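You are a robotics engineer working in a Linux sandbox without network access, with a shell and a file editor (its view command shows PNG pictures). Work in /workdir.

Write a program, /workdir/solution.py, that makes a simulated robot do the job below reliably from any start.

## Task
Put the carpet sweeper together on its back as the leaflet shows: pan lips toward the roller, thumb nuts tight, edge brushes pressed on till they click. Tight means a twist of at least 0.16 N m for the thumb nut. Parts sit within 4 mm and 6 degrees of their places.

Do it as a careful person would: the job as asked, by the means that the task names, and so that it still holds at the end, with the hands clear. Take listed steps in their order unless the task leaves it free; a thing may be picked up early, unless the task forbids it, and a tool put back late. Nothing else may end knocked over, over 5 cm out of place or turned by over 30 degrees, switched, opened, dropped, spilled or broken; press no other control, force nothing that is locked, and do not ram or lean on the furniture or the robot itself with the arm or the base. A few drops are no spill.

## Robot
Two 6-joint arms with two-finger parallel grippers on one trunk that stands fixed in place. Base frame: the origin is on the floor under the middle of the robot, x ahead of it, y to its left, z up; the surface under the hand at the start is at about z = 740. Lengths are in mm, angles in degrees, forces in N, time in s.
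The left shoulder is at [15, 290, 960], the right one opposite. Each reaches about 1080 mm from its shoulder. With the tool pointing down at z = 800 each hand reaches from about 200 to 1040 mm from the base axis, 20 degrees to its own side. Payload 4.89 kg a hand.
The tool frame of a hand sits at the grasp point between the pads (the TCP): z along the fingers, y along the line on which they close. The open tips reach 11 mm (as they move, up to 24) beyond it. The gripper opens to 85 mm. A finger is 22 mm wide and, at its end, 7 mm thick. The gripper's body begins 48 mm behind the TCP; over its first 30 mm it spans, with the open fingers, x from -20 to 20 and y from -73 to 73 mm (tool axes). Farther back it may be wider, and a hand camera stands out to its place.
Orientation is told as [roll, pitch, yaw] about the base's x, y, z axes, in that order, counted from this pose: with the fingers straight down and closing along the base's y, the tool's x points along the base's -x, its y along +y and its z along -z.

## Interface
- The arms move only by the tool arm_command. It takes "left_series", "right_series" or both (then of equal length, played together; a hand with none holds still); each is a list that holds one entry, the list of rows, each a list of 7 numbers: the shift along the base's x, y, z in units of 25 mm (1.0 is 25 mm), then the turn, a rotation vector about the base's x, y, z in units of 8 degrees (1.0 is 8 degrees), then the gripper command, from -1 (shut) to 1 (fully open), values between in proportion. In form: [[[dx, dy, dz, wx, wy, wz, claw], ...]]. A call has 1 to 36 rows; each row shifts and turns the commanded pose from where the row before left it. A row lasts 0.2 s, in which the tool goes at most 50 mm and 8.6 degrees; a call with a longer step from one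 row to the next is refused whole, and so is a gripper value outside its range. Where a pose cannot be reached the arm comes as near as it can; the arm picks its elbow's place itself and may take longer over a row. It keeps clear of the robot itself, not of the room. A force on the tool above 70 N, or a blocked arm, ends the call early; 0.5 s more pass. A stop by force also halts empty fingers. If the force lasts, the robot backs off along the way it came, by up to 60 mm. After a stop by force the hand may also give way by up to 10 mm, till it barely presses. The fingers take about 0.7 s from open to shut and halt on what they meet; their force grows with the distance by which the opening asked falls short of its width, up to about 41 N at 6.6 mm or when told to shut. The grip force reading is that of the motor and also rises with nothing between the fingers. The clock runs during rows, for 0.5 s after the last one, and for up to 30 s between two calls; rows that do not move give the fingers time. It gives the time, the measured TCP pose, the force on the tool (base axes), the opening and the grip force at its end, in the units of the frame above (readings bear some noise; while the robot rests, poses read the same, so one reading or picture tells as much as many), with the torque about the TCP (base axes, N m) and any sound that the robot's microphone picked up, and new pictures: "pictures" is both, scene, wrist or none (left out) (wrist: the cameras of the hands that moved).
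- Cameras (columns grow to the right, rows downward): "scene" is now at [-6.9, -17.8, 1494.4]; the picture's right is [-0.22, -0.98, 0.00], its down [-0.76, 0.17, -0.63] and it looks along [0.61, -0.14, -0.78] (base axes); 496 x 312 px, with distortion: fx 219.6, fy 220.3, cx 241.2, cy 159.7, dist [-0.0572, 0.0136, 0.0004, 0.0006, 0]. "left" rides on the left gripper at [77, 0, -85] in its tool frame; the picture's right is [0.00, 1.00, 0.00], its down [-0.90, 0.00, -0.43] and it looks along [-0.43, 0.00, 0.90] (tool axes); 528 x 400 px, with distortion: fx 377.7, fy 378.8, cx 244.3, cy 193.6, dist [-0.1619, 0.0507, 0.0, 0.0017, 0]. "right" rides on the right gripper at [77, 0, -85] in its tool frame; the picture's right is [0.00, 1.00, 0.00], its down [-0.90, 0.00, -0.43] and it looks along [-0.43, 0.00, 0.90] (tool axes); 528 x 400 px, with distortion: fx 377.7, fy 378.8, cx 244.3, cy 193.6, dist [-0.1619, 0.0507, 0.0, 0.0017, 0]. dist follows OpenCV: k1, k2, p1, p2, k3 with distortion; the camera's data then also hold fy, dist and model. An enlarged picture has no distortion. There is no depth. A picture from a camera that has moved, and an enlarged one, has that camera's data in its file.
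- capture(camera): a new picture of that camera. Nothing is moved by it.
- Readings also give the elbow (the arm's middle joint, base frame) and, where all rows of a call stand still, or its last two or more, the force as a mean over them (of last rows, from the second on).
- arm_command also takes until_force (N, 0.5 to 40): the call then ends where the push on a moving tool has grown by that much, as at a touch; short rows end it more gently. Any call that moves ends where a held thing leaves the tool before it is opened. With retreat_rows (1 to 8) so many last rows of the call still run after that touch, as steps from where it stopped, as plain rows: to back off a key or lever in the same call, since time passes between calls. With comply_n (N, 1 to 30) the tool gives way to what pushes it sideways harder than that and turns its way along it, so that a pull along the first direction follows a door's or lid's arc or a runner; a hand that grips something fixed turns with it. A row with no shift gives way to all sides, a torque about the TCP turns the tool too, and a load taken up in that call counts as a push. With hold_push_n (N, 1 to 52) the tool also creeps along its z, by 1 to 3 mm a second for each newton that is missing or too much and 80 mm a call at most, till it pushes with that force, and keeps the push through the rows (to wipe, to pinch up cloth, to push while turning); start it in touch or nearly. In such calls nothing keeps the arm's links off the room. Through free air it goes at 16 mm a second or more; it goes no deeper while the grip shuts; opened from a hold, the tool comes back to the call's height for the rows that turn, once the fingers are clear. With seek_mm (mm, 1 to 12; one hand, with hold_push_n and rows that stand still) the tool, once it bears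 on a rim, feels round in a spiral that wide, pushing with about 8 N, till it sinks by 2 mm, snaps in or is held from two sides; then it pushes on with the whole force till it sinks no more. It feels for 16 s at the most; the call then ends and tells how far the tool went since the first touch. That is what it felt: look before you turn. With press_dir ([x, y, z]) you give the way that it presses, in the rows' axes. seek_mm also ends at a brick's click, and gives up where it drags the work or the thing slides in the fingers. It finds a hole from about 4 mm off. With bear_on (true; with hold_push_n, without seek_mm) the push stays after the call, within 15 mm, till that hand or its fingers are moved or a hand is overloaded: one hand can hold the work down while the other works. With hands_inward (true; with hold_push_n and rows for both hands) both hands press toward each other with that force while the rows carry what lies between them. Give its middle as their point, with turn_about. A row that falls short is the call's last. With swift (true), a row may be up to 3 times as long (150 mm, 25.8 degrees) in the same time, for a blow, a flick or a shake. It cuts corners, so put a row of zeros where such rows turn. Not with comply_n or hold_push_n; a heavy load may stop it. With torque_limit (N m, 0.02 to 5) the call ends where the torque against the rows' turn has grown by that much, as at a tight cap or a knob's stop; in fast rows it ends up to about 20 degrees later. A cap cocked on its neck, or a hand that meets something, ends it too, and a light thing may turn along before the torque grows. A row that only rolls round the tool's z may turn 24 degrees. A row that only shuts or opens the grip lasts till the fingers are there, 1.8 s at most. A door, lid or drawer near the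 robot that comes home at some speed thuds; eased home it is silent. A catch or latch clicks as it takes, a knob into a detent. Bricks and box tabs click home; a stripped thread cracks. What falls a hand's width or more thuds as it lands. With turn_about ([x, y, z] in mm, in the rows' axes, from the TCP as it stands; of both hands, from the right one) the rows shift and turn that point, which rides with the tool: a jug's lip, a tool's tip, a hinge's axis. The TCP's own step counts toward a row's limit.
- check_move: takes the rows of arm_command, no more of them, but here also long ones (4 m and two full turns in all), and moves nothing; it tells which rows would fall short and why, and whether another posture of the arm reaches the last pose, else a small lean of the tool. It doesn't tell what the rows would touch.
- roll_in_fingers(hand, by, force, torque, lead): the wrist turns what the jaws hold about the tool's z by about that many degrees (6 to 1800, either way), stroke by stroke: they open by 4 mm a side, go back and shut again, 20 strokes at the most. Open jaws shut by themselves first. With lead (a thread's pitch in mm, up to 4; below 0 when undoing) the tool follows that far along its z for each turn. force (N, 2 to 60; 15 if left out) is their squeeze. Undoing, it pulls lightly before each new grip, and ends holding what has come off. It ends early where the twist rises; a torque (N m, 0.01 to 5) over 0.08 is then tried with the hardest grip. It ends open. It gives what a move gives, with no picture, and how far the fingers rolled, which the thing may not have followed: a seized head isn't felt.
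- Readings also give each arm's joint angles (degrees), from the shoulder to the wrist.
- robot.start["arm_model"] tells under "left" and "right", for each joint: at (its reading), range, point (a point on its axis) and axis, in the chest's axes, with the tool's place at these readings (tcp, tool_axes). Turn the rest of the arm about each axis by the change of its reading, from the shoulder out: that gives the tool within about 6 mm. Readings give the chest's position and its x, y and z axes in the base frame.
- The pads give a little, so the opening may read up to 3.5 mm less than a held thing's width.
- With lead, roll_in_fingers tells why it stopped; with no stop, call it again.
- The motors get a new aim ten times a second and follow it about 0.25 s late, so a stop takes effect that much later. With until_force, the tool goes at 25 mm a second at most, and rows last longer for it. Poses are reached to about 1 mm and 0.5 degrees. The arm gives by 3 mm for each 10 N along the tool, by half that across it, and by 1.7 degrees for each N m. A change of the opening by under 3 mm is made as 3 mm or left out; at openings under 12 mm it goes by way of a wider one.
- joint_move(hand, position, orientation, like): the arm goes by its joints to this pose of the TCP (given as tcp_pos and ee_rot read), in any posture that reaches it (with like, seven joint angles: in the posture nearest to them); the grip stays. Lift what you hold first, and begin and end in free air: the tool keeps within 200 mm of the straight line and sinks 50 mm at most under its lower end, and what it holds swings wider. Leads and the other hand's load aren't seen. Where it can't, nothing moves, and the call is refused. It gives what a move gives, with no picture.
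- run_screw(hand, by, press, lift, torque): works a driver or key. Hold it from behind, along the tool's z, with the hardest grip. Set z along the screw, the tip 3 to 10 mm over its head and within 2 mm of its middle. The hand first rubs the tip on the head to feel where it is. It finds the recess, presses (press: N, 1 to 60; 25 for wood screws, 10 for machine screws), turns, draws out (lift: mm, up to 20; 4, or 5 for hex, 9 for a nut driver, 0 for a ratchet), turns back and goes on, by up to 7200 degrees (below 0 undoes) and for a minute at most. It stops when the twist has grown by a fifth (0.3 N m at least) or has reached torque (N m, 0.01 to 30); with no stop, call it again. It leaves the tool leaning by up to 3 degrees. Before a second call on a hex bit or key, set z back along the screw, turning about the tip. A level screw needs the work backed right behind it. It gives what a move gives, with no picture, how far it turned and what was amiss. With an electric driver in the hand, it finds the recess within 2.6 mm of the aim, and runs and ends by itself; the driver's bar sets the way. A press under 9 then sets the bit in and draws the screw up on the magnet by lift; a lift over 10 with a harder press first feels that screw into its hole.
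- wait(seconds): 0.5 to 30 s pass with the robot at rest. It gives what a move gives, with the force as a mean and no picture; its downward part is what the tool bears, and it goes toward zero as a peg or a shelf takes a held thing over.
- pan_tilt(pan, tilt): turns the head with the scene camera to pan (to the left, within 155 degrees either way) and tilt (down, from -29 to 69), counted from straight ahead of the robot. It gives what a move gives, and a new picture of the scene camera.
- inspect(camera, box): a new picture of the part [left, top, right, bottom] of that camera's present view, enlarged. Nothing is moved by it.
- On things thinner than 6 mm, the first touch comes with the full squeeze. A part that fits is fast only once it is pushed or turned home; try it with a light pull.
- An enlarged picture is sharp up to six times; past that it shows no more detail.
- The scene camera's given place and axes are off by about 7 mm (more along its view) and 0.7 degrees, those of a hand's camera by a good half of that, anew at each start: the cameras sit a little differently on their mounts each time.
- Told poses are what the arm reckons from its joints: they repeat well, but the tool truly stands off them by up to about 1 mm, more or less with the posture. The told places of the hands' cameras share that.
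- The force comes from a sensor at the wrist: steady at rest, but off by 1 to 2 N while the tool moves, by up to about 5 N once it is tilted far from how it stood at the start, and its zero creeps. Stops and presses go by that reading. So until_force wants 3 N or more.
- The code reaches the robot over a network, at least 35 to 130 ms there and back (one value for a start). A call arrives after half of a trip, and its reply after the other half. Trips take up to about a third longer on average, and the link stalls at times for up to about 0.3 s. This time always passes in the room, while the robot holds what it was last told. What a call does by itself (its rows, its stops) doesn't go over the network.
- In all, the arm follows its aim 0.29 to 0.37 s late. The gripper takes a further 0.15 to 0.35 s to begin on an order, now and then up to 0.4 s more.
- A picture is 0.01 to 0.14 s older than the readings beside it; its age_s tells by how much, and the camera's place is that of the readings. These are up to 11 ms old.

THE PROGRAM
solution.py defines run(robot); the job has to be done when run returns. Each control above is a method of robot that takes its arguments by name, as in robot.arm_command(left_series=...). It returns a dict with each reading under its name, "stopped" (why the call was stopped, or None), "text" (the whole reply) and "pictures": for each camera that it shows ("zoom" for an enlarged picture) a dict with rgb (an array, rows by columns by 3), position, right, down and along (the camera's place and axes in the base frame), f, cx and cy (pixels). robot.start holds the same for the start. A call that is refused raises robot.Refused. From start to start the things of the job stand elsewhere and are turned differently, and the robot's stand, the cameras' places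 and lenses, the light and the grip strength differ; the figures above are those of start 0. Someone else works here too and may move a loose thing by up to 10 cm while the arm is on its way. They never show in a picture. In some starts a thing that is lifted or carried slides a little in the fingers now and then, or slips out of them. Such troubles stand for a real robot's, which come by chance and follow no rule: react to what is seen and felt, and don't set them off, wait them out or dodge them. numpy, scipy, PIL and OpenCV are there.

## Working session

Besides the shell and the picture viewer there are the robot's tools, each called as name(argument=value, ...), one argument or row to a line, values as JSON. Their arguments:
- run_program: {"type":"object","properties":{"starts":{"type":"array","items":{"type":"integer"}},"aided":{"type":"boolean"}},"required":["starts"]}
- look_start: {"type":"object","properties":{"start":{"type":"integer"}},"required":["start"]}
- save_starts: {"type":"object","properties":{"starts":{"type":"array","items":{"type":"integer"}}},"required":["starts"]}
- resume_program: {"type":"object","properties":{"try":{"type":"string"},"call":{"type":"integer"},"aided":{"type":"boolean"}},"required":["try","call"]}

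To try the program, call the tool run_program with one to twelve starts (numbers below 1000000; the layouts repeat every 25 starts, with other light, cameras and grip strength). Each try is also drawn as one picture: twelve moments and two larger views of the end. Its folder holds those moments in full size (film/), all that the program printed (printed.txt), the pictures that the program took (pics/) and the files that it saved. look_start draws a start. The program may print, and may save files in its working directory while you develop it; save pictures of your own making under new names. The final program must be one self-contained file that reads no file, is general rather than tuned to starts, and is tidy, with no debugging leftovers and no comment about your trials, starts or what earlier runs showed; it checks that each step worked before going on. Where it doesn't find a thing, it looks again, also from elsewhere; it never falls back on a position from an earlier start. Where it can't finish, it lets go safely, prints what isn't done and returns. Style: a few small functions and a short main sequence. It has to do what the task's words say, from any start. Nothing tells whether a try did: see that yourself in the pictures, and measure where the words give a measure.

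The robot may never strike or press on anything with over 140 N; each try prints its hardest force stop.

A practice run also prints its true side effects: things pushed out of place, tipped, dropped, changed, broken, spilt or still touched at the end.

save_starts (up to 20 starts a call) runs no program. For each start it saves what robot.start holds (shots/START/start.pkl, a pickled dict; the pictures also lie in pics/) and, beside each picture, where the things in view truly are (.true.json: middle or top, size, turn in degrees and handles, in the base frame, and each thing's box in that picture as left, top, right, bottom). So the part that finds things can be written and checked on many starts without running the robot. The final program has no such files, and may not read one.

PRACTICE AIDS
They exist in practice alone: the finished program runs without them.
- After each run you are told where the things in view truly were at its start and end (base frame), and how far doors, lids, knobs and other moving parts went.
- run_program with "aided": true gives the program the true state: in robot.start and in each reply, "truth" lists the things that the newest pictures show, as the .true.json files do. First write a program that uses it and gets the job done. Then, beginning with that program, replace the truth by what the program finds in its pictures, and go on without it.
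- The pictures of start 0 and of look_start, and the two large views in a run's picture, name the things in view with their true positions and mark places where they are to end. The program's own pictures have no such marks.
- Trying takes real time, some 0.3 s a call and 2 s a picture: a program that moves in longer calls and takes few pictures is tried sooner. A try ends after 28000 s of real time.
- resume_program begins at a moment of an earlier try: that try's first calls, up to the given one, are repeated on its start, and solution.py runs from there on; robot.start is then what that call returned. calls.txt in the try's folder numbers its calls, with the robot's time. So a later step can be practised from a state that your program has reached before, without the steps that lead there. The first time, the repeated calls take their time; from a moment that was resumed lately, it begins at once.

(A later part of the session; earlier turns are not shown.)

```bash
cd /workdir; ls dev dev/src runs | head -150; wc -l dev/src/*
```

```text
dev:
arm0.py
base.py
build.sh
cal.pkl
cal3.py
collect.py
data.py
dims.py
ev.py
fit3.npy
fitdims.py
geo.py
hook.py
ih.py
lg.sh
m.py
mont.py
mont0.png
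mont1.png
opt.py
smoke.py
sol.py
src
src_v1
src_v2
sub.py
sv.py
t.py
t10.py
t11.py
t12.py
t2.py
t3.py
t5.py
t6.py
t7.py
t8.py
t9.py
t_cal.py
truthframe.py
v.png
v2.png
vw.py

dev/src:
10_base.py
20_view.py
30_hand.py
40_shell.py
50_parts.py
60_bench.py
70_plan.py
80_handle.py

runs:
002_start1
003_start3
004_start3
005_start3
006_start3
007_start3
008_start3
009_start3
010_start0
010_start11
010_start12
010_start15
010_start17
010_start2
010_start3
010_start8
011_start0
012_start11
012_start12
012_start15
012_start17
012_start2
012_start3
012_start8
013_start3
014_start1
014_start13
014_start25
014_start27
014_start36
014_start4
014_start42
014_start7
015_start13
015_start15
015_start2
016_start1
016_start10
016_start14
016_start27
016_start36
016_start5
016_start6
016_start9
  114 dev/src/10_base.py
  170 dev/src/20_view.py
  142 dev/src/30_hand.py
   92 dev/src/40_shell.py
  253 dev/src/50_parts.py
  111 dev/src/60_bench.py
  109 dev/src/70_plan.py
  208 dev/src/80_handle.py
 1199 total
```

```bash
cd /workdir/dev/src; cat 10_base* 20_view* 30_hand*
```

```text
"""Puts the carpet sweeper together, step by step as its leaflet shows.

Poses are 4 x 4 matrices in the shell's frame: the origin is in the middle of its upper rim, x points
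to the wiper's side, y to the left and z up. Lengths are in mm, angles in degrees. A hand's pose is that
of its TCP: the fingers point along -z and close along y, and the camera sits on the -x side.
"""
from contextlib import suppress
from dataclasses import dataclass
from itertools import product
from operator import itemgetter

import cv2
import numpy as np
from numpy.linalg import inv, norm
from scipy.ndimage import map_coordinates
from scipy.optimize import least_squares
from scipy.spatial import cKDTree
from scipy.spatial.transform import Rotation

RIM_OVER_FLOOR = 793.0
BOARD, TABLE = -44.0, -53.0
TRAVEL_HEIGHT = 90.0
SIDES = {"left": 1, "right": -1}
first = itemgetter(0)


class Failed(Exception):
    """A step that cannot be finished."""


class Mishap(Exception):
    """Something went wrong with a step, and it has to be tried again."""


# ---------------------------------------------------------------- geometry

def pose(x=0, y=0, z=0, roll=0, pitch=0, yaw=0):
    matrix = np.eye(4)
    matrix[:3, :3] = Rotation.from_euler("xyz", [roll, pitch, yaw], degrees=True).as_matrix()
    matrix[:3, 3] = x, y, z
    return matrix


def numbers(matrix):
    """The six numbers of a pose."""
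    return np.r_[matrix[:3, 3], Rotation.from_matrix(matrix[:3, :3]).as_euler("xyz", degrees=True)]


def apply(matrix, points):
    return np.asarray(points, float) @ matrix[:3, :3].T + matrix[:3, 3]


def unit(vectors):
    return vectors / np.maximum(norm(vectors, axis=-1, keepdims=True), 1e-9)


def wrap(angle, period=360):
    return (angle + period / 2) % period - period / 2


def bearing(vector):
    return np.degrees(np.arctan2(vector[1], vector[0]))


def tilt(placed):
    return np.degrees(np.arccos(np.clip(placed[2, 2], -1, 1)))


def apart(one, other):
    """Distance between two poses as seen from above."""
    return norm(one[:2, 3] - other[:2, 3])


def block(xs, ys, zs):
    return np.array(list(product(xs, ys, zs)), float)


def ring(radius, height, count=32):
    turn = np.linspace(0, 2 * np.pi, count, endpoint=False)
    return np.c_[radius * np.cos(turn), radius * np.sin(turn), np.full(count, float(height))]


def lathe(*profile):
    """Corners of a round body about z, from (radius, height) pairs."""
    return np.vstack([ring(radius, height) for radius, height in profile])


def loop(corners):
    return np.stack([corners, np.roll(corners, -1, 0)], 1)


def rectangle(x0, x1, y0, y1, z):
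    return loop(np.array([[x0, y0, z], [x1, y0, z], [x1, y1, z], [x0, y1, z]], float))


def mirrored(segments):
    return np.vstack([np.array(segments, float) * [sx, sy, 1] for sx, sy in product((1, -1), repeat=2)])


def dots(segments, spacing):
    """Points spread evenly along segments, each with its segment's direction."""
    along = segments[:, 1] - segments[:, 0]
    ends = np.r_[0, np.cumsum(norm(along, axis=1))]
    at = np.arange(spacing / 2, ends[-1], spacing)
    which = np.searchsorted(ends, at) - 1
    direction = unit(along[which])
    return segments[which, 0] + direction * (at - ends[which])[:, None], direction


def tip_reach(opening):
    """How far the finger tips stand out past the TCP; they swing on 57.5 mm links."""
    return np.sqrt(57.5 ** 2 - (opening / 2 - 5.5) ** 2) - 33


# ---------------------------------------------------------------- pictures

WOOD = np.array([148.0, 122.0, 90.0])


def finger_bodies(opening):
    """Corners of the pads and links of both fingers, in the hand's frame."""
    gap, tip = opening / 2, -tip_reach(opening)
    pad = block((-11.5, 11.5), (gap - 0.3, gap + 8), (tip - 0.3, tip + 38))
    back = block((-9, 9), (gap, gap + 13.5), (tip + 5, tip + 38))
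    link = np.vstack([block((-15, 15), (gap, gap + 16), (tip + 37,)), block((-20, 20), (2, 25), (50,))])
    knuckle = block((-9, 9), (gap + 5, gap + 34), (tip + 42, 50))
    return [body * [1, side, 1] for body in (pad, back, link, knuckle) for side in (1, -1)]


class View:
    """A picture with its camera's pose and lens."""

    def __init__(self, picture, frame, mount=np.eye(4), wood=WOOD):
        self.rgb = np.asarray(picture["rgb"])
        self.told = np.eye(4)
        self.told[:3] = np.c_[picture["right"], picture["down"], picture["along"], picture["position"]]
        self.camera = inv(frame) @ self.told @ mount
        self.focal = np.array([picture["f"], picture.get("fy", picture["f"])])
        self.centre = np.array([picture["cx"], picture["cy"]])
        self.lens = np.array(picture.get("dist", np.zeros(5)), float)
        self.size = np.array(self.rgb.shape[1::-1])
        self.clear = np.ones(self.rgb.shape[:2], np.uint8)
        self.smooth = cv2.GaussianBlur(self.rgb.astype(np.float32), (0, 0), 0.8)
        self.slopes = np.dstack(np.gradient(cv2.GaussianBlur(np.sqrt(self.smooth), (0, 0), 2), axis=(1, 0)))
        red, green, blue = np.moveaxis(np.log((self.smooth + 3) / wood), -1, 0)
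        self.redness, self.blueness, self.lightness = red - green, blue - green, green

    def pixels(self, seen):
        """Where points given in the camera's frame lie in the picture."""
        x, y = (np.clip(seen[..., i] / np.maximum(seen[..., 2], 1), -9, 9) for i in (0, 1))
        k1, k2, p1, p2, _ = self.lens
        r2 = x * x + y * y
        scale = 1 + k1 * r2 + k2 * r2 * r2
        bent = [x * scale + 2 * p1 * x * y + p2 * (r2 + 2 * x * x), y * scale + p1 * (r2 + 2 * y * y) + 2 * p2 * x * y]
        return np.stack(bent, -1) * self.focal + self.centre

    def project(self, points):
        return self.pixels(apply(inv(self.camera), points))

    def on_level(self, pixels, height):
        """The points at that height which show at these pixels."""
        flat = (np.reshape(pixels, (-1, 1, 2)) - self.centre) / self.focal
        rays = np.c_[cv2.undistortPoints(flat, np.eye(3), self.lens)[:, 0], np.ones(len(flat))] @ self.camera[:3, :3].T
        return self.camera[:3, 3] + rays * (height - self.camera[2, 3]) / np.minimum(rays[:, 2:], -0.05)

    def fill(self, image, corners, value):
        cv2.fillConvexPoly(image, cv2.convexHull(np.round(self.project(corners) * 8).astype(np.int32)), value, shift=3)

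    def index(self, pixels):
        column, row = np.moveaxis(np.clip(np.round(pixels), 0, self.size - 1).astype(int), -1, 0)
        return row, column

    def shows(self, pixels, margin=3):
        """Which of these pixels are inside the picture and not behind a finger."""
        inside = np.all((pixels >= margin) & (pixels < self.size - margin - 1), -1)
        return inside & (self.clear[self.index(pixels)] > 0)


def sample(image, pixels):
    layers = np.atleast_3d(image)
    where = [pixels[..., 1], pixels[..., 0]]
    return np.stack([map_coordinates(layers[..., i], where, order=1, mode="nearest") for i in range(layers.shape[2])], -1)


def red(view):
    return (view.redness > 0.45) & (view.blueness > -0.3)


def yellow(view):
    return (view.blueness < -0.33) & (abs(view.redness - 0.2) < 0.45)


def orange(view):
    return yellow(view) & (view.redness > 0.2)


def brass(view):
    """Yellow, or so bright with glare that its colour is lost."""
    return yellow(view) | (view.smooth[..., 1] > 215) & (view.lightness > 0.35) & (view.blueness < 0.2)


def green(view):
    return (view.redness < -0.27) & (view.blueness < 0.1)


def blue(view):
    return (view.redness < -0.33) & (view.blueness > 0.4)


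def neutral(view):
    return (abs(view.redness + 0.2) < 0.2) & (abs(view.blueness - 0.4) < 0.23)


def black(view):
    """In grades, since gloss breaks up the darkest patches and shadows join on to the lighter ones."""
    return np.digitize(-view.lightness, (0.5, 0.85, 1.2)) * neutral(view)


def pale(view):
    return neutral(view) & (view.lightness > -0.45) & (view.blueness > 0.25)


def cream(view):
    return (abs(view.redness + 0.2) < 0.12) & (abs(view.blueness - 0.3) < 0.2) & (view.lightness > -0.45)


def edge_scores(view, outline, poses):
    """How well an outline lies on the picture's edges in each of these poses."""
    points, directions = outline
    placed = inv(view.camera) @ poses
    at, ahead = (view.pixels(np.einsum("nij,mj->nmi", placed[:, :3, :3], some) + placed[:, None, :3, 3])
                 for some in (points, points + directions))
    along, shown = unit(ahead - at), view.shows(at)
    slope = view.slopes[view.index(at)]
    across = norm(slope[..., :3] * along[..., 1:] - slope[..., 3:] * along[..., :1], axis=-1)
    return (np.minimum(across, 0.2) * shown).sum(1) / np.maximum(shown.sum(1), 0.3 * len(points))


def find_edges(view, image, seen, ahead, reach):
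    """For model points in the camera's frame: the strongest edge across each, its normal, and which were found."""
    at = view.pixels(seen)
    along = unit(view.pixels(ahead) - at)
    normal = along[:, ::-1] * [-1, 1]
    steps = np.linspace(-reach - 1, reach + 1, int(4 * reach) + 5)
    line = at[:, None] + normal[:, None] * steps[:, None]
    profile = sum(sample(image, line + along[:, None] * shift) for shift in (-1.5, 0, 1.5)) / 3
    slope = norm(np.gradient(profile, steps, axis=1), axis=2)
    best = np.argmax(slope * np.exp(-0.5 * (steps / reach) ** 2), 1).clip(1, len(steps) - 2)
    before, peak, after = (slope[np.arange(len(at)), best + i] for i in (-1, 0, 1))
    offset = steps[best] + (steps[1] - steps[0]) * 0.5 * (before - after) / np.minimum(before + after - 2 * peak, -1e-6)
    found = (peak >= before) & (peak >= after) & (peak > 0.16)
    edge = at + normal * np.where(found, offset, 0)[:, None]
    return edge, normal, found & view.shows(edge), view.shows(at)


def fit_edges(views, to_cameras, outline, guess, spread, reaches):
    """Moves a model till its outline lies on the pictures' edges; gives its numbers and the share that fits.

    to_cameras(numbers) gives the model's pose in each camera, outline(view, that pose) its points and directions.
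    """
    spread = np.asarray(spread, float)
    best = np.asarray(guess, float)
    images = [np.sqrt(view.smooth) for view in views]
    for reach in reaches:
        matches, shown = [], 0
        for view, image, placed in zip(views, images, to_cameras(best)):
            points, directions = outline(view, placed)
            edge, normal, found, visible = find_edges(
                view, image, apply(placed, points), apply(placed, points + 0.2 * directions), reach)
            matches.append((points[found], edge[found], normal[found]))
            shown += visible.sum()

        def gaps(trial):
            return np.concatenate([((view.pixels(apply(placed, points)) - edge) * normal).sum(1)
                                   for view, placed, (points, edge, normal) in zip(views, to_cameras(trial), matches)])

        def cost(trial, scale=reach / 4):
            gap = gaps(trial) / scale
            return np.r_[np.sign(gap) * np.sqrt(np.log1p(gap ** 2)), trial / spread]

        best = least_squares(cost, best, x_scale=spread, max_nfev=8).x
    return best, np.sum(abs(gaps(best)) < reaches[-1] / 2) / max(shown, 20)


# ---------------------------------------------------------------- hands

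class Hand:
    """One arm with its gripper and camera. Each keeps its own idea of where the shell is."""

    def __init__(self, robot, side, frame):
        self.robot, self.side, self.frame = robot, side, frame
        self.reply = robot.start
        self.mount, self.wood = np.eye(4), WOOD
        self.opening = 85.0
        self.aim = self.measured()
        self.parked = self.clicked = False

    def read(self, name):
        return np.array(self.reply[f"{self.side}_{name}"], float)

    def measured(self):
        """The six numbers of its pose in the base frame, with the yaw counted the way that the wrist has turned."""
        (roll, pitch, yaw), joints = self.read("ee_rot"), self.read("joint angles")
        turned = SIDES[self.side] * (joints[-1] - joints[0])
        return np.r_[self.read("tcp_pos"), roll, pitch, turned + wrap(yaw - turned)]

    def pose(self):
        return inv(self.frame) @ pose(*self.measured())

    def width(self):
        return float(self.read("grip_width"))

    def base(self):
        return np.add(self.robot.start["arm_model"][self.side]["point"][0], self.robot.start["chest position"])

    def forearm_end(self, target):
        """How far out and up from the arm's base the forearm ends, with the hand in this pose."""
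        placed = self.frame @ target
        wrist = apply(placed, [0, 0, 242]) - self.base()
        outward = np.array([*unit(wrist[:2]), 0])
        lean = np.arctan2(-placed[:3, 2] @ outward, placed[2, 2])
        radial = np.sqrt(max(wrist[:2] @ wrist[:2] - 133 ** 2, 0))
        return radial - 100 * np.cos(lean), wrist[2] - 100 * np.sin(lean)

    def slack(self, target):
        """How much farther the arm could stretch than this pose needs."""
        return 817 - np.hypot(*self.forearm_end(target))

    def command(self, rows, **options):
        claw = float(np.clip(self.opening / 42.5 - 1, -1, 1))
        series = [[*map(float, row), claw] for row in rows]
        self.reply = self.robot.arm_command(**{f"{self.side}_series": [series]}, **options)
        self.clicked |= any(sound in self.reply["text"] for sound in ("snap", "click"))
        stopped = self.reply["stopped"]
        if stopped or "hold_push_n" in options:
            self.aim = self.measured()
        if stopped and (not options or "left the tool" in stopped):
            raise Mishap(stopped)
        return bool(stopped)

    def move(self, *targets, step=45.0, **options):
        """Goes through the poses in straight lines; False if the touch that it was to feel for stopped it."""
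        self.parked = False
        way = [self.aim]
        for target in targets:
            goal = numbers(self.frame @ target)
            change = goal - way[-1]
            count = int(np.ceil(max(norm(change[:3]) / step, norm(change[3:]) / 8, 1)))
            way.extend(np.linspace(way[-1], goal, count + 1)[1:])
        way = np.array(way)
        turns = Rotation.from_euler("xyz", way[:, 3:], degrees=True)
        rows = np.c_[np.diff(way[:, :3], axis=0) / 25, (turns[1:] * turns[:-1].inv()).as_rotvec(degrees=True) / 8]
        for row in range(0, len(rows), 36):
            if self.command(rows[row:row + 36], **options):
                return False
        self.aim = way[-1]
        if not options:
            self.aim = self.aim + 0.3 * np.clip(self.measured() - self.aim, -2, 2)
        return True

    def travel(self, target):
        """Goes to a pose over the top of everything, and round the leaflet that stands behind the shell."""
        here = self.pose()
        height = max(TRAVEL_HEIGHT, min(here[2, 3], target[2, 3]))
        way = [here.copy(), target.copy()]
        for point in way:
            point[2, 3] = max(point[2, 3], height)
        if norm(here[:2, 3] - target[:2, 3]) > 120:
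            way[1:1] = [pose(70 - point[0, 3]) @ point for point in way if point[0, 3] > 100]
        self.move(*way, target)

    def feel(self, target, force=5):
        """Goes straight to a pose, gently; False if something is in the way."""
        for _ in range(5):
            before = self.pose()
            if self.move(target, step=4, until_force=force) or norm(self.pose()[:3, 3] - target[:3, 3]) < 2.5:
                return True
            if norm(self.pose()[:3, 3] - before[:3, 3]) < 1:
                break
        return False

    def visit(self, stand):
        """Goes to a place to look from, or as near as the arm reaches."""
        homeward = unit((apply(inv(self.frame), self.base()) - stand[:3, 3]) * [1, 1, 0])
        self.opening = 85
        self.travel(pose(*homeward * 1.15 * max(0, 20 - self.slack(stand))) @ stand)

    def grip(self, opening):
        self.opening = opening
        self.command([np.zeros(6)])
        return self.width()

    def roll(self, degrees, **options):
        """Turns what is between the jaws; True if the torque asked for stopped it."""
        self.reply = self.robot.roll_in_fingers(hand=self.side, by=degrees, **options)
        self.aim, self.opening = self.measured(), self.width()
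        return "torque asked" in (self.reply["stopped"] or "")

    def park(self):
        if not self.parked:
            self.opening = 85
            self.travel(inv(self.frame) @ pose(340, 600 * SIDES[self.side], 1030))
            self.parked = True

    def view(self, picture):
        view = View(picture, self.frame, self.mount, self.wood)
        for body in finger_bodies(self.width()):
            view.fill(view.clear, apply(self.pose(), body), 0)
        return view

    def look(self):
        return self.view(self.robot.capture(camera=self.side)["pictures"][self.side])

    def zoom(self, points):
        """An enlarged picture that takes in these points."""
        lens = self.robot.start["pictures"][self.side]
        whole = View(lens, np.eye(4))
        camera = inv(pose(*np.r_[self.robot.start[f"{self.side}_tcp_pos"], self.robot.start[f"{self.side}_ee_rot"]]))
        pixels = whole.pixels(apply(inv(self.pose() @ camera @ whole.told @ self.mount), points))
        low, high = pixels.min(0), pixels.max(0)
        half = whole.size / 2 * np.clip(np.max((high - low) / whole.size), 0.2, 0.98)
        middle = np.clip((low + high) / 2, half, whole.size - half)
        box = [int(value) for value in (*(middle - half), *(middle + half))]
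        return self.view(self.robot.inspect(camera=self.side, box=box)["pictures"]["zoom"])
```

```bash
cd /workdir/dev/src; cat 40_shell* 50_parts*
```

```text
# ---------------------------------------------------------------- the shell

RIM = dots(mirrored([
    [(93, 68, 0), (93, 125, 0)], [(0, 127.75, 0), (90, 127.75, 0)], [(76.3, 87, 0), (76.3, 120, 0)],
    [(90.4, 35, 0), (90.4, 76, 0)],
    *([(x0, y, 0), (x1, y, 0)] for y in (80.3, 83.7, 122.35) for x0, x1 in ((7, 30), (44, 74)))]) - [0, 0, 0.5], 4.0)


def rough_shell(view):
    """Pose of the shell in the view's frame, by matching its red shape from above, and how well that fits."""
    cell, low, high = 4.0, np.array([250, -600]), np.array([1100, 600])
    grid = np.stack(np.meshgrid(*(np.arange(a, b, cell) for a, b in zip(low, high)), indexing="ij"), -1)
    pixels = view.project(np.dstack([grid, np.full(grid.shape[:2], RIM_OVER_FLOOR - 8)]))
    redness = ((red(view)[view.index(pixels)] - 0.4) * view.shows(pixels)).astype(np.float32)
    around = np.stack(np.meshgrid(*[np.arange(-50, 51) * cell] * 2, [0], indexing="ij"), -1)[:, :, 0]
    found = []
    for yaw in range(-45, 46, 2):
        x, y, _ = abs(np.moveaxis(apply(pose(yaw=-yaw), around), -1, 0))
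        inside = (x < 93) & (y < 128) | (abs(x - 44) < 14) & (y < 161)
        border = (x < 125) & (y < 165) & ~inside
        score = cv2.filter2D(redness, -1, np.float32(inside / inside.sum() - border / border.sum()),
                             borderType=cv2.BORDER_CONSTANT)
        found.append((score.max(), yaw, grid.reshape(-1, 2)[score.argmax()]))
    score, yaw, middle = max(found, key=lambda match: match[0])
    return pose(*middle, RIM_OVER_FLOOR, yaw=yaw), score


def find_shell(robot):
    """The shell's rough pose in the base frame, from the head's camera."""
    picture = robot.start["pictures"]["scene"]
    for pan, tilt in ((0, 50), (25, 50), (-25, 50), (0, 35), (None, None)):
        frame, score = rough_shell(View(picture, np.eye(4)))
        if score > 0.5:
            return frame
        if pan is not None:
            picture = robot.pan_tilt(pan=pan, tilt=tilt)["pictures"]["scene"]
    raise Failed("the shell was not found")


def fit_shell(views):
    """The shell's pose and how the camera sits on its hand, as changes to what the views were made with."""
    spread = np.array([15, 15, 0.7, 3, 4, 4, 4, 0.4, 0.4, 0.4])

    def to_cameras(trial):
        return [inv(view.camera @ pose(*trial[4:])) @ pose(*trial[:3], yaw=trial[3]) for view in views]

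    shifts = np.array([pose(x, y, yaw=yaw) for x, y, yaw in product(range(-39, 40, 3), range(-39, 40, 3), (-2, 0, 2))])
    sparse = [part[::3] for part in RIM]
    corners = block((-93, 93), (-128, 128), (0,))
    seen = [apply(inv(view.camera) @ shifts[edge_scores(view, sparse, shifts).argmax()], corners) for view in views]

    def cost(trial):
        gaps = [apply(placed, corners) - found for placed, found in zip(to_cameras(trial), seen)]
        return np.r_[np.ravel(gaps) / 3, trial / spread]

    guess = least_squares(cost, np.zeros(10), loss="cauchy").x
    best, share = fit_edges(views, to_cameras, lambda view, placed: RIM, guess, spread, (6, 4, 3, 2, 2))
    return pose(*best[:3], yaw=best[3]), pose(*best[4:]), share


def calibrate(hand):
    """Looks at the shell with the hand turned, lowered and leaning, to place both it and the camera."""
    side = SIDES[hand.side]
    stands = [pose(-75, 25 * side, 200), pose(-25, 45 * side, 160, yaw=90 * side), pose(-25, 45 * side, 160, yaw=-90 * side),
              pose(-40, 45 * side, 85), pose(-110, 30 * side, 110, pitch=-28), pose(-45, 45 * side, 170, pitch=14)]
    for _ in range(3):
        views = []
        for stand in stands:
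            hand.visit(stand)
            views.append(hand.zoom(block((-100, 100), (-135, 135), (0,))))
        shift, mount, share = fit_shell(views)
        if share > 0.4:
            hand.frame, hand.mount = hand.frame @ shift, mount
            return
        stands = [pose(-10, 15 * side, 25) @ stand for stand in stands]
    raise Failed("the shell's rim could not be made out")


def balance_colours(hand):
    """Takes the board's wood as the measure for this camera's colours."""
    hand.visit(pose(-200, 100 * SIDES[hand.side], 230))
    view = hand.look()
    pixels = view.project(block(np.arange(-225, -100, 8), np.arange(-390, 390, 8), (BOARD,)))
    hand.wood = np.median(view.smooth[view.index(pixels[view.shows(pixels)])], 0) + 3


def ground(points):
    """Height of the table, the board or the shell under these points."""
    x, y = points[..., 0], points[..., 1]
    return np.select([(abs(x) < 94) & (abs(y) < 129), (abs(x + 56) < 172.5) & (abs(y) < 420)], [0, BOARD], TABLE)


# ---------------------------------------------------------------- the parts

@dataclass(eq=False)
class Kind:
    """A kind of part. Its own frame has its middle as the origin, and the jaws close on it along y."""
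    name: str
    size: tuple             # half of its length, width and height, with the holder that it comes in
    faces: list             # (colour, corners of a convex body); the first is the mark by which it is found
    bodies: list            # convex bodies whose outlines show as edges
    rests: list             # (height of its middle over the ground, tilt) for each way in which it may lie
    freedom: tuple          # how far it may be from such a rest, in the six numbers of a pose
    grip_point: tuple
    width: float            # between the pads
    clearance: float        # by how much the jaws open to let go
    seats: list = ()
    entry: float = 0        # this far over its seat it may first meet the shell
    engaged: float = 0      # this far over its seat it is safely in
    evidence: float = 0.4   # share of its edges that has to show
    tolerance: float = 2.3  # mm by which a patch may differ from the mark
    screen: np.ndarray = None   # corners of bristles, which hide the bodies' edges
    stance: float = 0       # its tilt when it stands as it should
    lean: float = 24        # how far the hand may lean at its seat
    shifts: tuple = (0,)    # how far along x from the grip point it may be taken

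    def __post_init__(self):
        self.colour, self.mark = self.faces[0]
        self.round = self.freedom[5] < 1

    def box(self, margin):
        return block(*((-half - margin, half + margin) for half in self.size))

    def solid(self, placed):
        """Points that fill the room which it takes up."""
        return apply(placed, block(*(np.linspace(-half, half, int(half / 3) + 2) for half in self.size)))


def along(axis, body):
    """A round body, turned from the z axis onto the x (0) or y (1) axis."""
    return np.roll(body, axis + 1, 1)


def plate(x, y, z):
    return block((-x, x), (-y, y), np.atleast_1d(z))


LIP = block((-75.5, 75.5), (17.3, 28), (20.2,))
PAN = Kind(
    "dust pan", (79, 28, 20), [(black, LIP), (pale, block((-75, 75), (-25, 15), (20,)))], [LIP, plate(78.7, 27.7, 19.7)],
    rests=[(20, 0)], freedom=(20, 20, 5, 6, 6, 10), grip_point=(0, 0, 8), width=56, clearance=8,
    seats=[pose(61.2, 0, -20, yaw=90), pose(-61.2, 0, -20, yaw=-90)], entry=40, engaged=12)
CORE = along(0, lathe((9, -78), (9, 78)))
ROLLER = Kind(
    "brush roller", (112, 25, 25), [(yellow, CORE)],
    [CORE, *(along(0, lathe((8.4, 97.3 * end), (8.4, 109.2 * end))) for end in (1, -1))],
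    rests=[(29, 0)], freedom=(20, 20, 5, 0.01, 3, 10), grip_point=(0, 0, 0), width=50, clearance=4,
    seats=[pose(0, 0, -10, yaw=90)], entry=22, engaged=12, evidence=0.3, tolerance=3.2,
    screen=along(0, lathe((25, -62), (25, 62))), shifts=(0, -30, 30))
WIPER = Kind(
    "wiper strip", (64, 9, 16), [(orange, plate(60, 1.5, (-2, 16)))], [plate(60, 1.5, 16)],
    rests=[(18, 0)], freedom=(20, 20, 3, 3, 2, 10), grip_point=(0, 0, 8), width=3, clearance=11,
    seats=[pose(95.2, 0, -2, yaw=90)], entry=18, engaged=9, shifts=(0, -25, 25, -45, 45))
STRIP = plate(60, 16, (-1.5, 1.5))
FLAT_WIPER = Kind(
    "wiper strip lying flat", (60, 16, 1.5), [(orange, STRIP)], [STRIP],
    rests=[(2, 0)], freedom=(20, 20, 3, 4, 2, 10), grip_point=(-40, 0, 0), width=32, clearance=12, shifts=(0, -12, 20, 40))
TYRE, TREAD = lathe((24.6, -6), (25.8, -4.8), (25.8, 4.8), (24.6, 6)), along(1, lathe((25, -5.3), (25, 5.3)))
HUBS = [lathe((6.7, 6 * end), (6.7, 15.4 * end), (4, 18.1 * end)) for end in (1, -1)]
WHEEL = Kind(
    "wheel", (26, 26, 28), [(black, TREAD[TREAD[:, 2] > 4])], [along(1, body) for body in (TYRE, *HUBS)],
    rests=[(30, 0)], freedom=(20, 20, 4, 4, 0.01, 10), grip_point=(0, 0, 14), width=12, clearance=9,
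    seats=[pose(x, y, -10) for y in (-103, 103) for x in (36, -36)], entry=19, engaged=7, tolerance=1.4)
FALLEN_WHEEL = Kind(
    "fallen wheel", (26, 26, 26), [(cream, ring(19.5, 6)), (black, TYRE[TYRE[:, 0] < -20])], [TYRE, ring(19.5, 6)],
    rests=[(19.5, 36), (26, 90)], freedom=(20, 20, 5, 15, 15, 0.01), grip_point=(0, 0, 0), width=51.5, clearance=14,
    tolerance=1.4, stance=90)
PLATE = plate(93, 22.35, (-1.5, 1.5))
COVER = Kind(
    "axle cover", (93, 30, 6), [(blue, PLATE)],
    [PLATE, *(plate(x, y, 1.5) + [middle * end, 0, 0] for middle, x, y in ((35.9, 26.6, 8.5), (84, 3.4, 3.4)) for end in (1, -1))],
    rests=[(9, 0)], freedom=(20, 20, 6, 4, 4, 10), grip_point=(-42, 0, -1), width=44.7, clearance=7,
    seats=[pose(0, y, 1.5) for y in (-103, 103)], entry=13, engaged=7, shifts=(0, -18, -36))
KNURL = lathe((10.6, -6), (11.3, -5), (11.3, 5), (10.6, 6))
NUT = Kind(
    "thumb nut", (11.5, 11.5, 6), [(brass, KNURL)], [KNURL, ring(10.6, 6), ring(2.75, 6)],
    rests=[(6, 0), (11, 33), (11.5, 90)], freedom=(20, 20, 3, 15, 15, 0.01), grip_point=(0, 0, 0.5), width=22.5, clearance=9,
    seats=[pose(x, y, 9) for y in (-103, 103) for x in (84, -84)], entry=10, engaged=7.5, evidence=0.5, tolerance=0.95,
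    shifts=(0, -3.5, 3.5, -7, 7))
BRUSH = Kind(
    "edge brush", (14.5, 14.5, 14), [(green, lathe((11, -14), (11, 0), (14.3, 13.5)))], [],
    rests=[(14, 0), (12.3, 81)], freedom=(20, 20, 3, 15, 15, 0.01), grip_point=(0, 0, -7), width=26, clearance=10,
    seats=[pose(x, y, 1.5, yaw=90) for x in (44, -44) for y in (-148, 148)], entry=12, engaged=9,
    screen=lathe((10, 0), (16, 14)), lean=0, shifts=(0, -3.5, 3.5, -7, 7))
LEAFLET = (PAN, ROLLER, WIPER, WHEEL, COVER, NUT, BRUSH)
POSTURES = {kind: [kind] for kind in LEAFLET} | {WIPER: [WIPER, FLAT_WIPER], WHEEL: [WHEEL, FALLEN_WHEEL]}


# ---------------------------------------------------------------- finding parts in pictures

def contours(mask):
    found, nesting = cv2.findContours(mask, cv2.RETR_CCOMP, cv2.CHAIN_APPROX_NONE)
    return [contour[:, 0] for i, contour in enumerate(found) if nesting[0, i, 3] < 0]


def halves(blob, shape, radius):
    """The two discs' worth of a patch in which two round parts may have run together."""
    area = cv2.fillPoly(np.zeros(shape, np.uint8), [blob], 1)
    depth = cv2.distanceTransform(area, cv2.DIST_L2, 5)
    for _ in range(2):
        disc = cv2.circle(np.zeros_like(area), cv2.minMaxLoc(depth)[3], round(radius), 1, -1)
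        depth[disc > 0] = 0
        yield from contours(area & disc)


def blobs(view, kind):
    """Outlines of the patches of the mark's colour that are not far too small for it."""
    scale = view.focal[0] / (view.camera[2, 3] - BOARD) * abs(view.camera[2, 2])
    mask = kind.colour(view).astype(np.uint8) * view.clear
    if kind.screen is not None:
        mask = cv2.morphologyEx(mask, cv2.MORPH_CLOSE, np.ones((int(5 * scale) | 1,) * 2, np.uint8))
    mask = cv2.morphologyEx(mask, cv2.MORPH_OPEN, np.ones((int(1.5 * scale) | 1,) * 2, np.uint8))
    found = [blob for grade in range(mask.max()) for blob in contours(np.uint8(mask > grade))]
    if kind.round:
        radius = norm(kind.mark, axis=1).max() * scale * 1.05
        found += [half for blob in found if 1.4 < cv2.minEnclosingCircle(blob)[1] / radius < 2.3
                  for half in halves(blob, mask.shape, radius)]
    return [blob for blob in found if cv2.contourArea(blob) > 100 * scale ** 2]


def fit_mark(kind, sightings, guess, freedom):
    """Fits the mark's outline to a patch in each view; gives how many mm are left amiss, and the pose.

    A seventh number lets the patches be a little wider or narrower all round, as their colour fades out.
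    """
    targets, spread = [], np.r_[freedom, 0.5]
    for view, blob in sightings:
        turns = np.radians(cv2.minAreaRect(blob)[2] + np.arange(0, 360, 15))
        ways = np.c_[np.cos(turns), np.sin(turns)]
        extents = blob @ ways.T
        whole = view.shows(blob[extents.argmax(0)] + 3 * ways, 1)
        targets.append((view, ways, extents.max(0) + 0.5, whole, norm(guess[:3, 3] - view.camera[:3, 3]) / view.focal[0]))

    def gaps(trial):
        corners = apply(guess @ pose(*trial[:6]), kind.mark)
        found = [(((view.project(corners) @ ways.T).max(0) - extent) * mm + trial[6], whole)
                 for view, ways, extent, whole, mm in targets]
        return np.concatenate([np.where(whole, gap, np.minimum(gap, 0) + 0.05 * gap) for gap, whole in found])

    best = least_squares(lambda trial: np.r_[gaps(trial), trial / spread], np.zeros(7), x_scale=spread, loss="soft_l1", max_nfev=12)
    return np.sqrt(np.mean(best.fun ** 2)), guess @ pose(*best.x[:6])


def outline_of(kind):
    def outline(view, placed):
        def contour(corners):
            seen = view.pixels(apply(placed, corners)).astype(np.float32)
            return cv2.convexHull(seen, returnPoints=False)[:, 0], seen

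        spacing = 4 * norm(placed[:3, 3]) / view.focal[0]
        points, directions = dots(np.vstack([loop(body[contour(body)[0]]) for body in kind.bodies]), spacing)
        if kind.screen is None:
            return points, directions
        order, seen = contour(kind.screen)
        free = np.array([cv2.pointPolygonTest(seen[order], pixel, False) < 0 for pixel in view.pixels(apply(placed, points))])
        return points[free], directions[free]
    return outline


def fit_outline(kind, views, guess, freedom):
    """Fits a part's edges near a guess; gives the share of them that were found there, and its pose."""
    scale = np.mean([view.focal[0] / norm(guess[:3, 3] - view.camera[:3, 3]) for view in views])
    best, share = fit_edges(views, lambda trial: [inv(view.camera) @ guess @ pose(*trial) for view in views],
                            outline_of(kind), np.zeros(6), freedom, np.maximum(np.array([2.5, 2.5, 1.3, 0.8]) * scale, 2))
    return share, guess @ pose(*best)


def guesses(kind, view, blob):
    """The poses that a patch suggests; none if its size or its place is wrong."""
    middle, extent = kind.mark.mean(0), np.ptp(kind.mark, axis=0)
    for (height, tilt), level in product(kind.rests, (0, BOARD, TABLE)):
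        centre, sides, yaw = cv2.minAreaRect(view.on_level(blob, level + height + middle[2])[:, :2].astype(np.float32))
        if (on_table(centre) and level in ground(ring(6, 0, 4)[:, :2] + centre)
                and 0.7 < max(sides) / extent.max() < 2 and min(sides) < 2 * np.median(extent) + 10):
            yaw += 90 * (sides[1] > sides[0])
            for turn in range(0, 360, 60) if tilt else (0, 180) if kind is PAN else (0,):
                yield pose(*centre, level + height, pitch=tilt, yaw=yaw + turn) @ pose(*-middle[:2])


def on_table(place):
    return -270 < place[0] < (175 if -190 < place[1] < 225 else 330) and abs(place[1]) < 520


def coverage(view, colour, corners):
    """How much of a body shows in that colour."""
    area = np.zeros_like(view.clear)
    view.fill(area, corners, 1)
    whole = cv2.contourArea(cv2.convexHull(view.project(corners).astype(np.float32)))
    return ((colour(view) > 0) * view.clear * area).sum() / max(area.sum(), whole, 1)


def plausible(kind, views, placed):
    """Whether such a part could lie there, and its colours show there."""
    return (TABLE - 3 < placed[2, 3] < 50 and on_table(placed[:2, 3])
            and any(all(coverage(view, colour, apply(placed, corners)) > 0.45 for colour, corners in kind.faces) for view in views))


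def nearest_patches(kind, views, patches, placed):
    sightings = []
    for view, some in zip(views, patches):
        pixel = view.project(apply(placed, kind.mark.mean(0)))
        sightings += [(view, blob) for blob in sorted(some, key=lambda blob: norm(blob.mean(0) - pixel))[:1]]
    return sightings


def find_parts(kind, views, near=None):
    """(mm amiss, pose) for each way in which the views may show a part of this kind, the best match first."""
    patches = [blobs(view, kind) for view in views]
    found = []
    for blob in patches[0]:
        found += [fit_mark(kind, [(views[0], blob)] + nearest_patches(kind, views[1:], patches[1:], start), start, kind.freedom)
                  for start in guesses(kind, views[0], blob) if near is None or apart(start, near) < 45]
    return sorted(((amiss, placed) for amiss, placed in found if amiss < kind.tolerance and plausible(kind, views[:1], placed)), key=first)


def nudged(kind, views, guess, shifts):
    """The guess, moved by the one of these shifts that lays its outline best on the pictures' edges."""
    poses = guess @ shifts
    return poses[np.argmax(sum(edge_scores(view, outline_of(kind)(view, inv(view.camera) @ guess), poses) for view in views))]


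def refine(kind, views, guesses, freedom):
    """(misfit, exact pose) for each of the guesses near which the views show such a part."""
    if kind.bodies:
        fits = [fit_outline(kind, views, guess, freedom) for guess in guesses]
        return [(1 - share, placed) for share, placed in fits if share > kind.evidence]
    patches = [blobs(view, kind) for view in views]
    fits = [fit_mark(kind, nearest_patches(kind, views, patches, guess), guess, freedom) for guess in guesses if all(patches)]
    return [(amiss, placed) for amiss, placed in fits if amiss < kind.tolerance]


NUDGES = np.array([pose(x, y, z, yaw=yaw) for x, y, z, yaw in product(np.arange(-9, 10, 1.5), np.arange(-4.5, 5, 1.5), (-3, 0, 3), (-1.5, 0, 1.5))])


def recognise(kind, views, rough):
    """(misfit, exact pose) for each way in which these close views show such a part about there."""
    found = [placed for _, placed in find_parts(kind, views, near=rough)]
    if not found and kind.bodies:
        found = [placed for view in views for _, placed in find_parts(kind, [view], near=rough)]
        found = [nudged(kind, views, placed, NUDGES) for placed in found or [rough]]
    if kind is NUT:
        found = [placed @ pose(roll=180 * (tilt(placed) > 90)) for placed in found]
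    return [(misfit, placed) for misfit, placed in refine(kind, views, found, kind.freedom) if plausible(kind, views, placed)]
```

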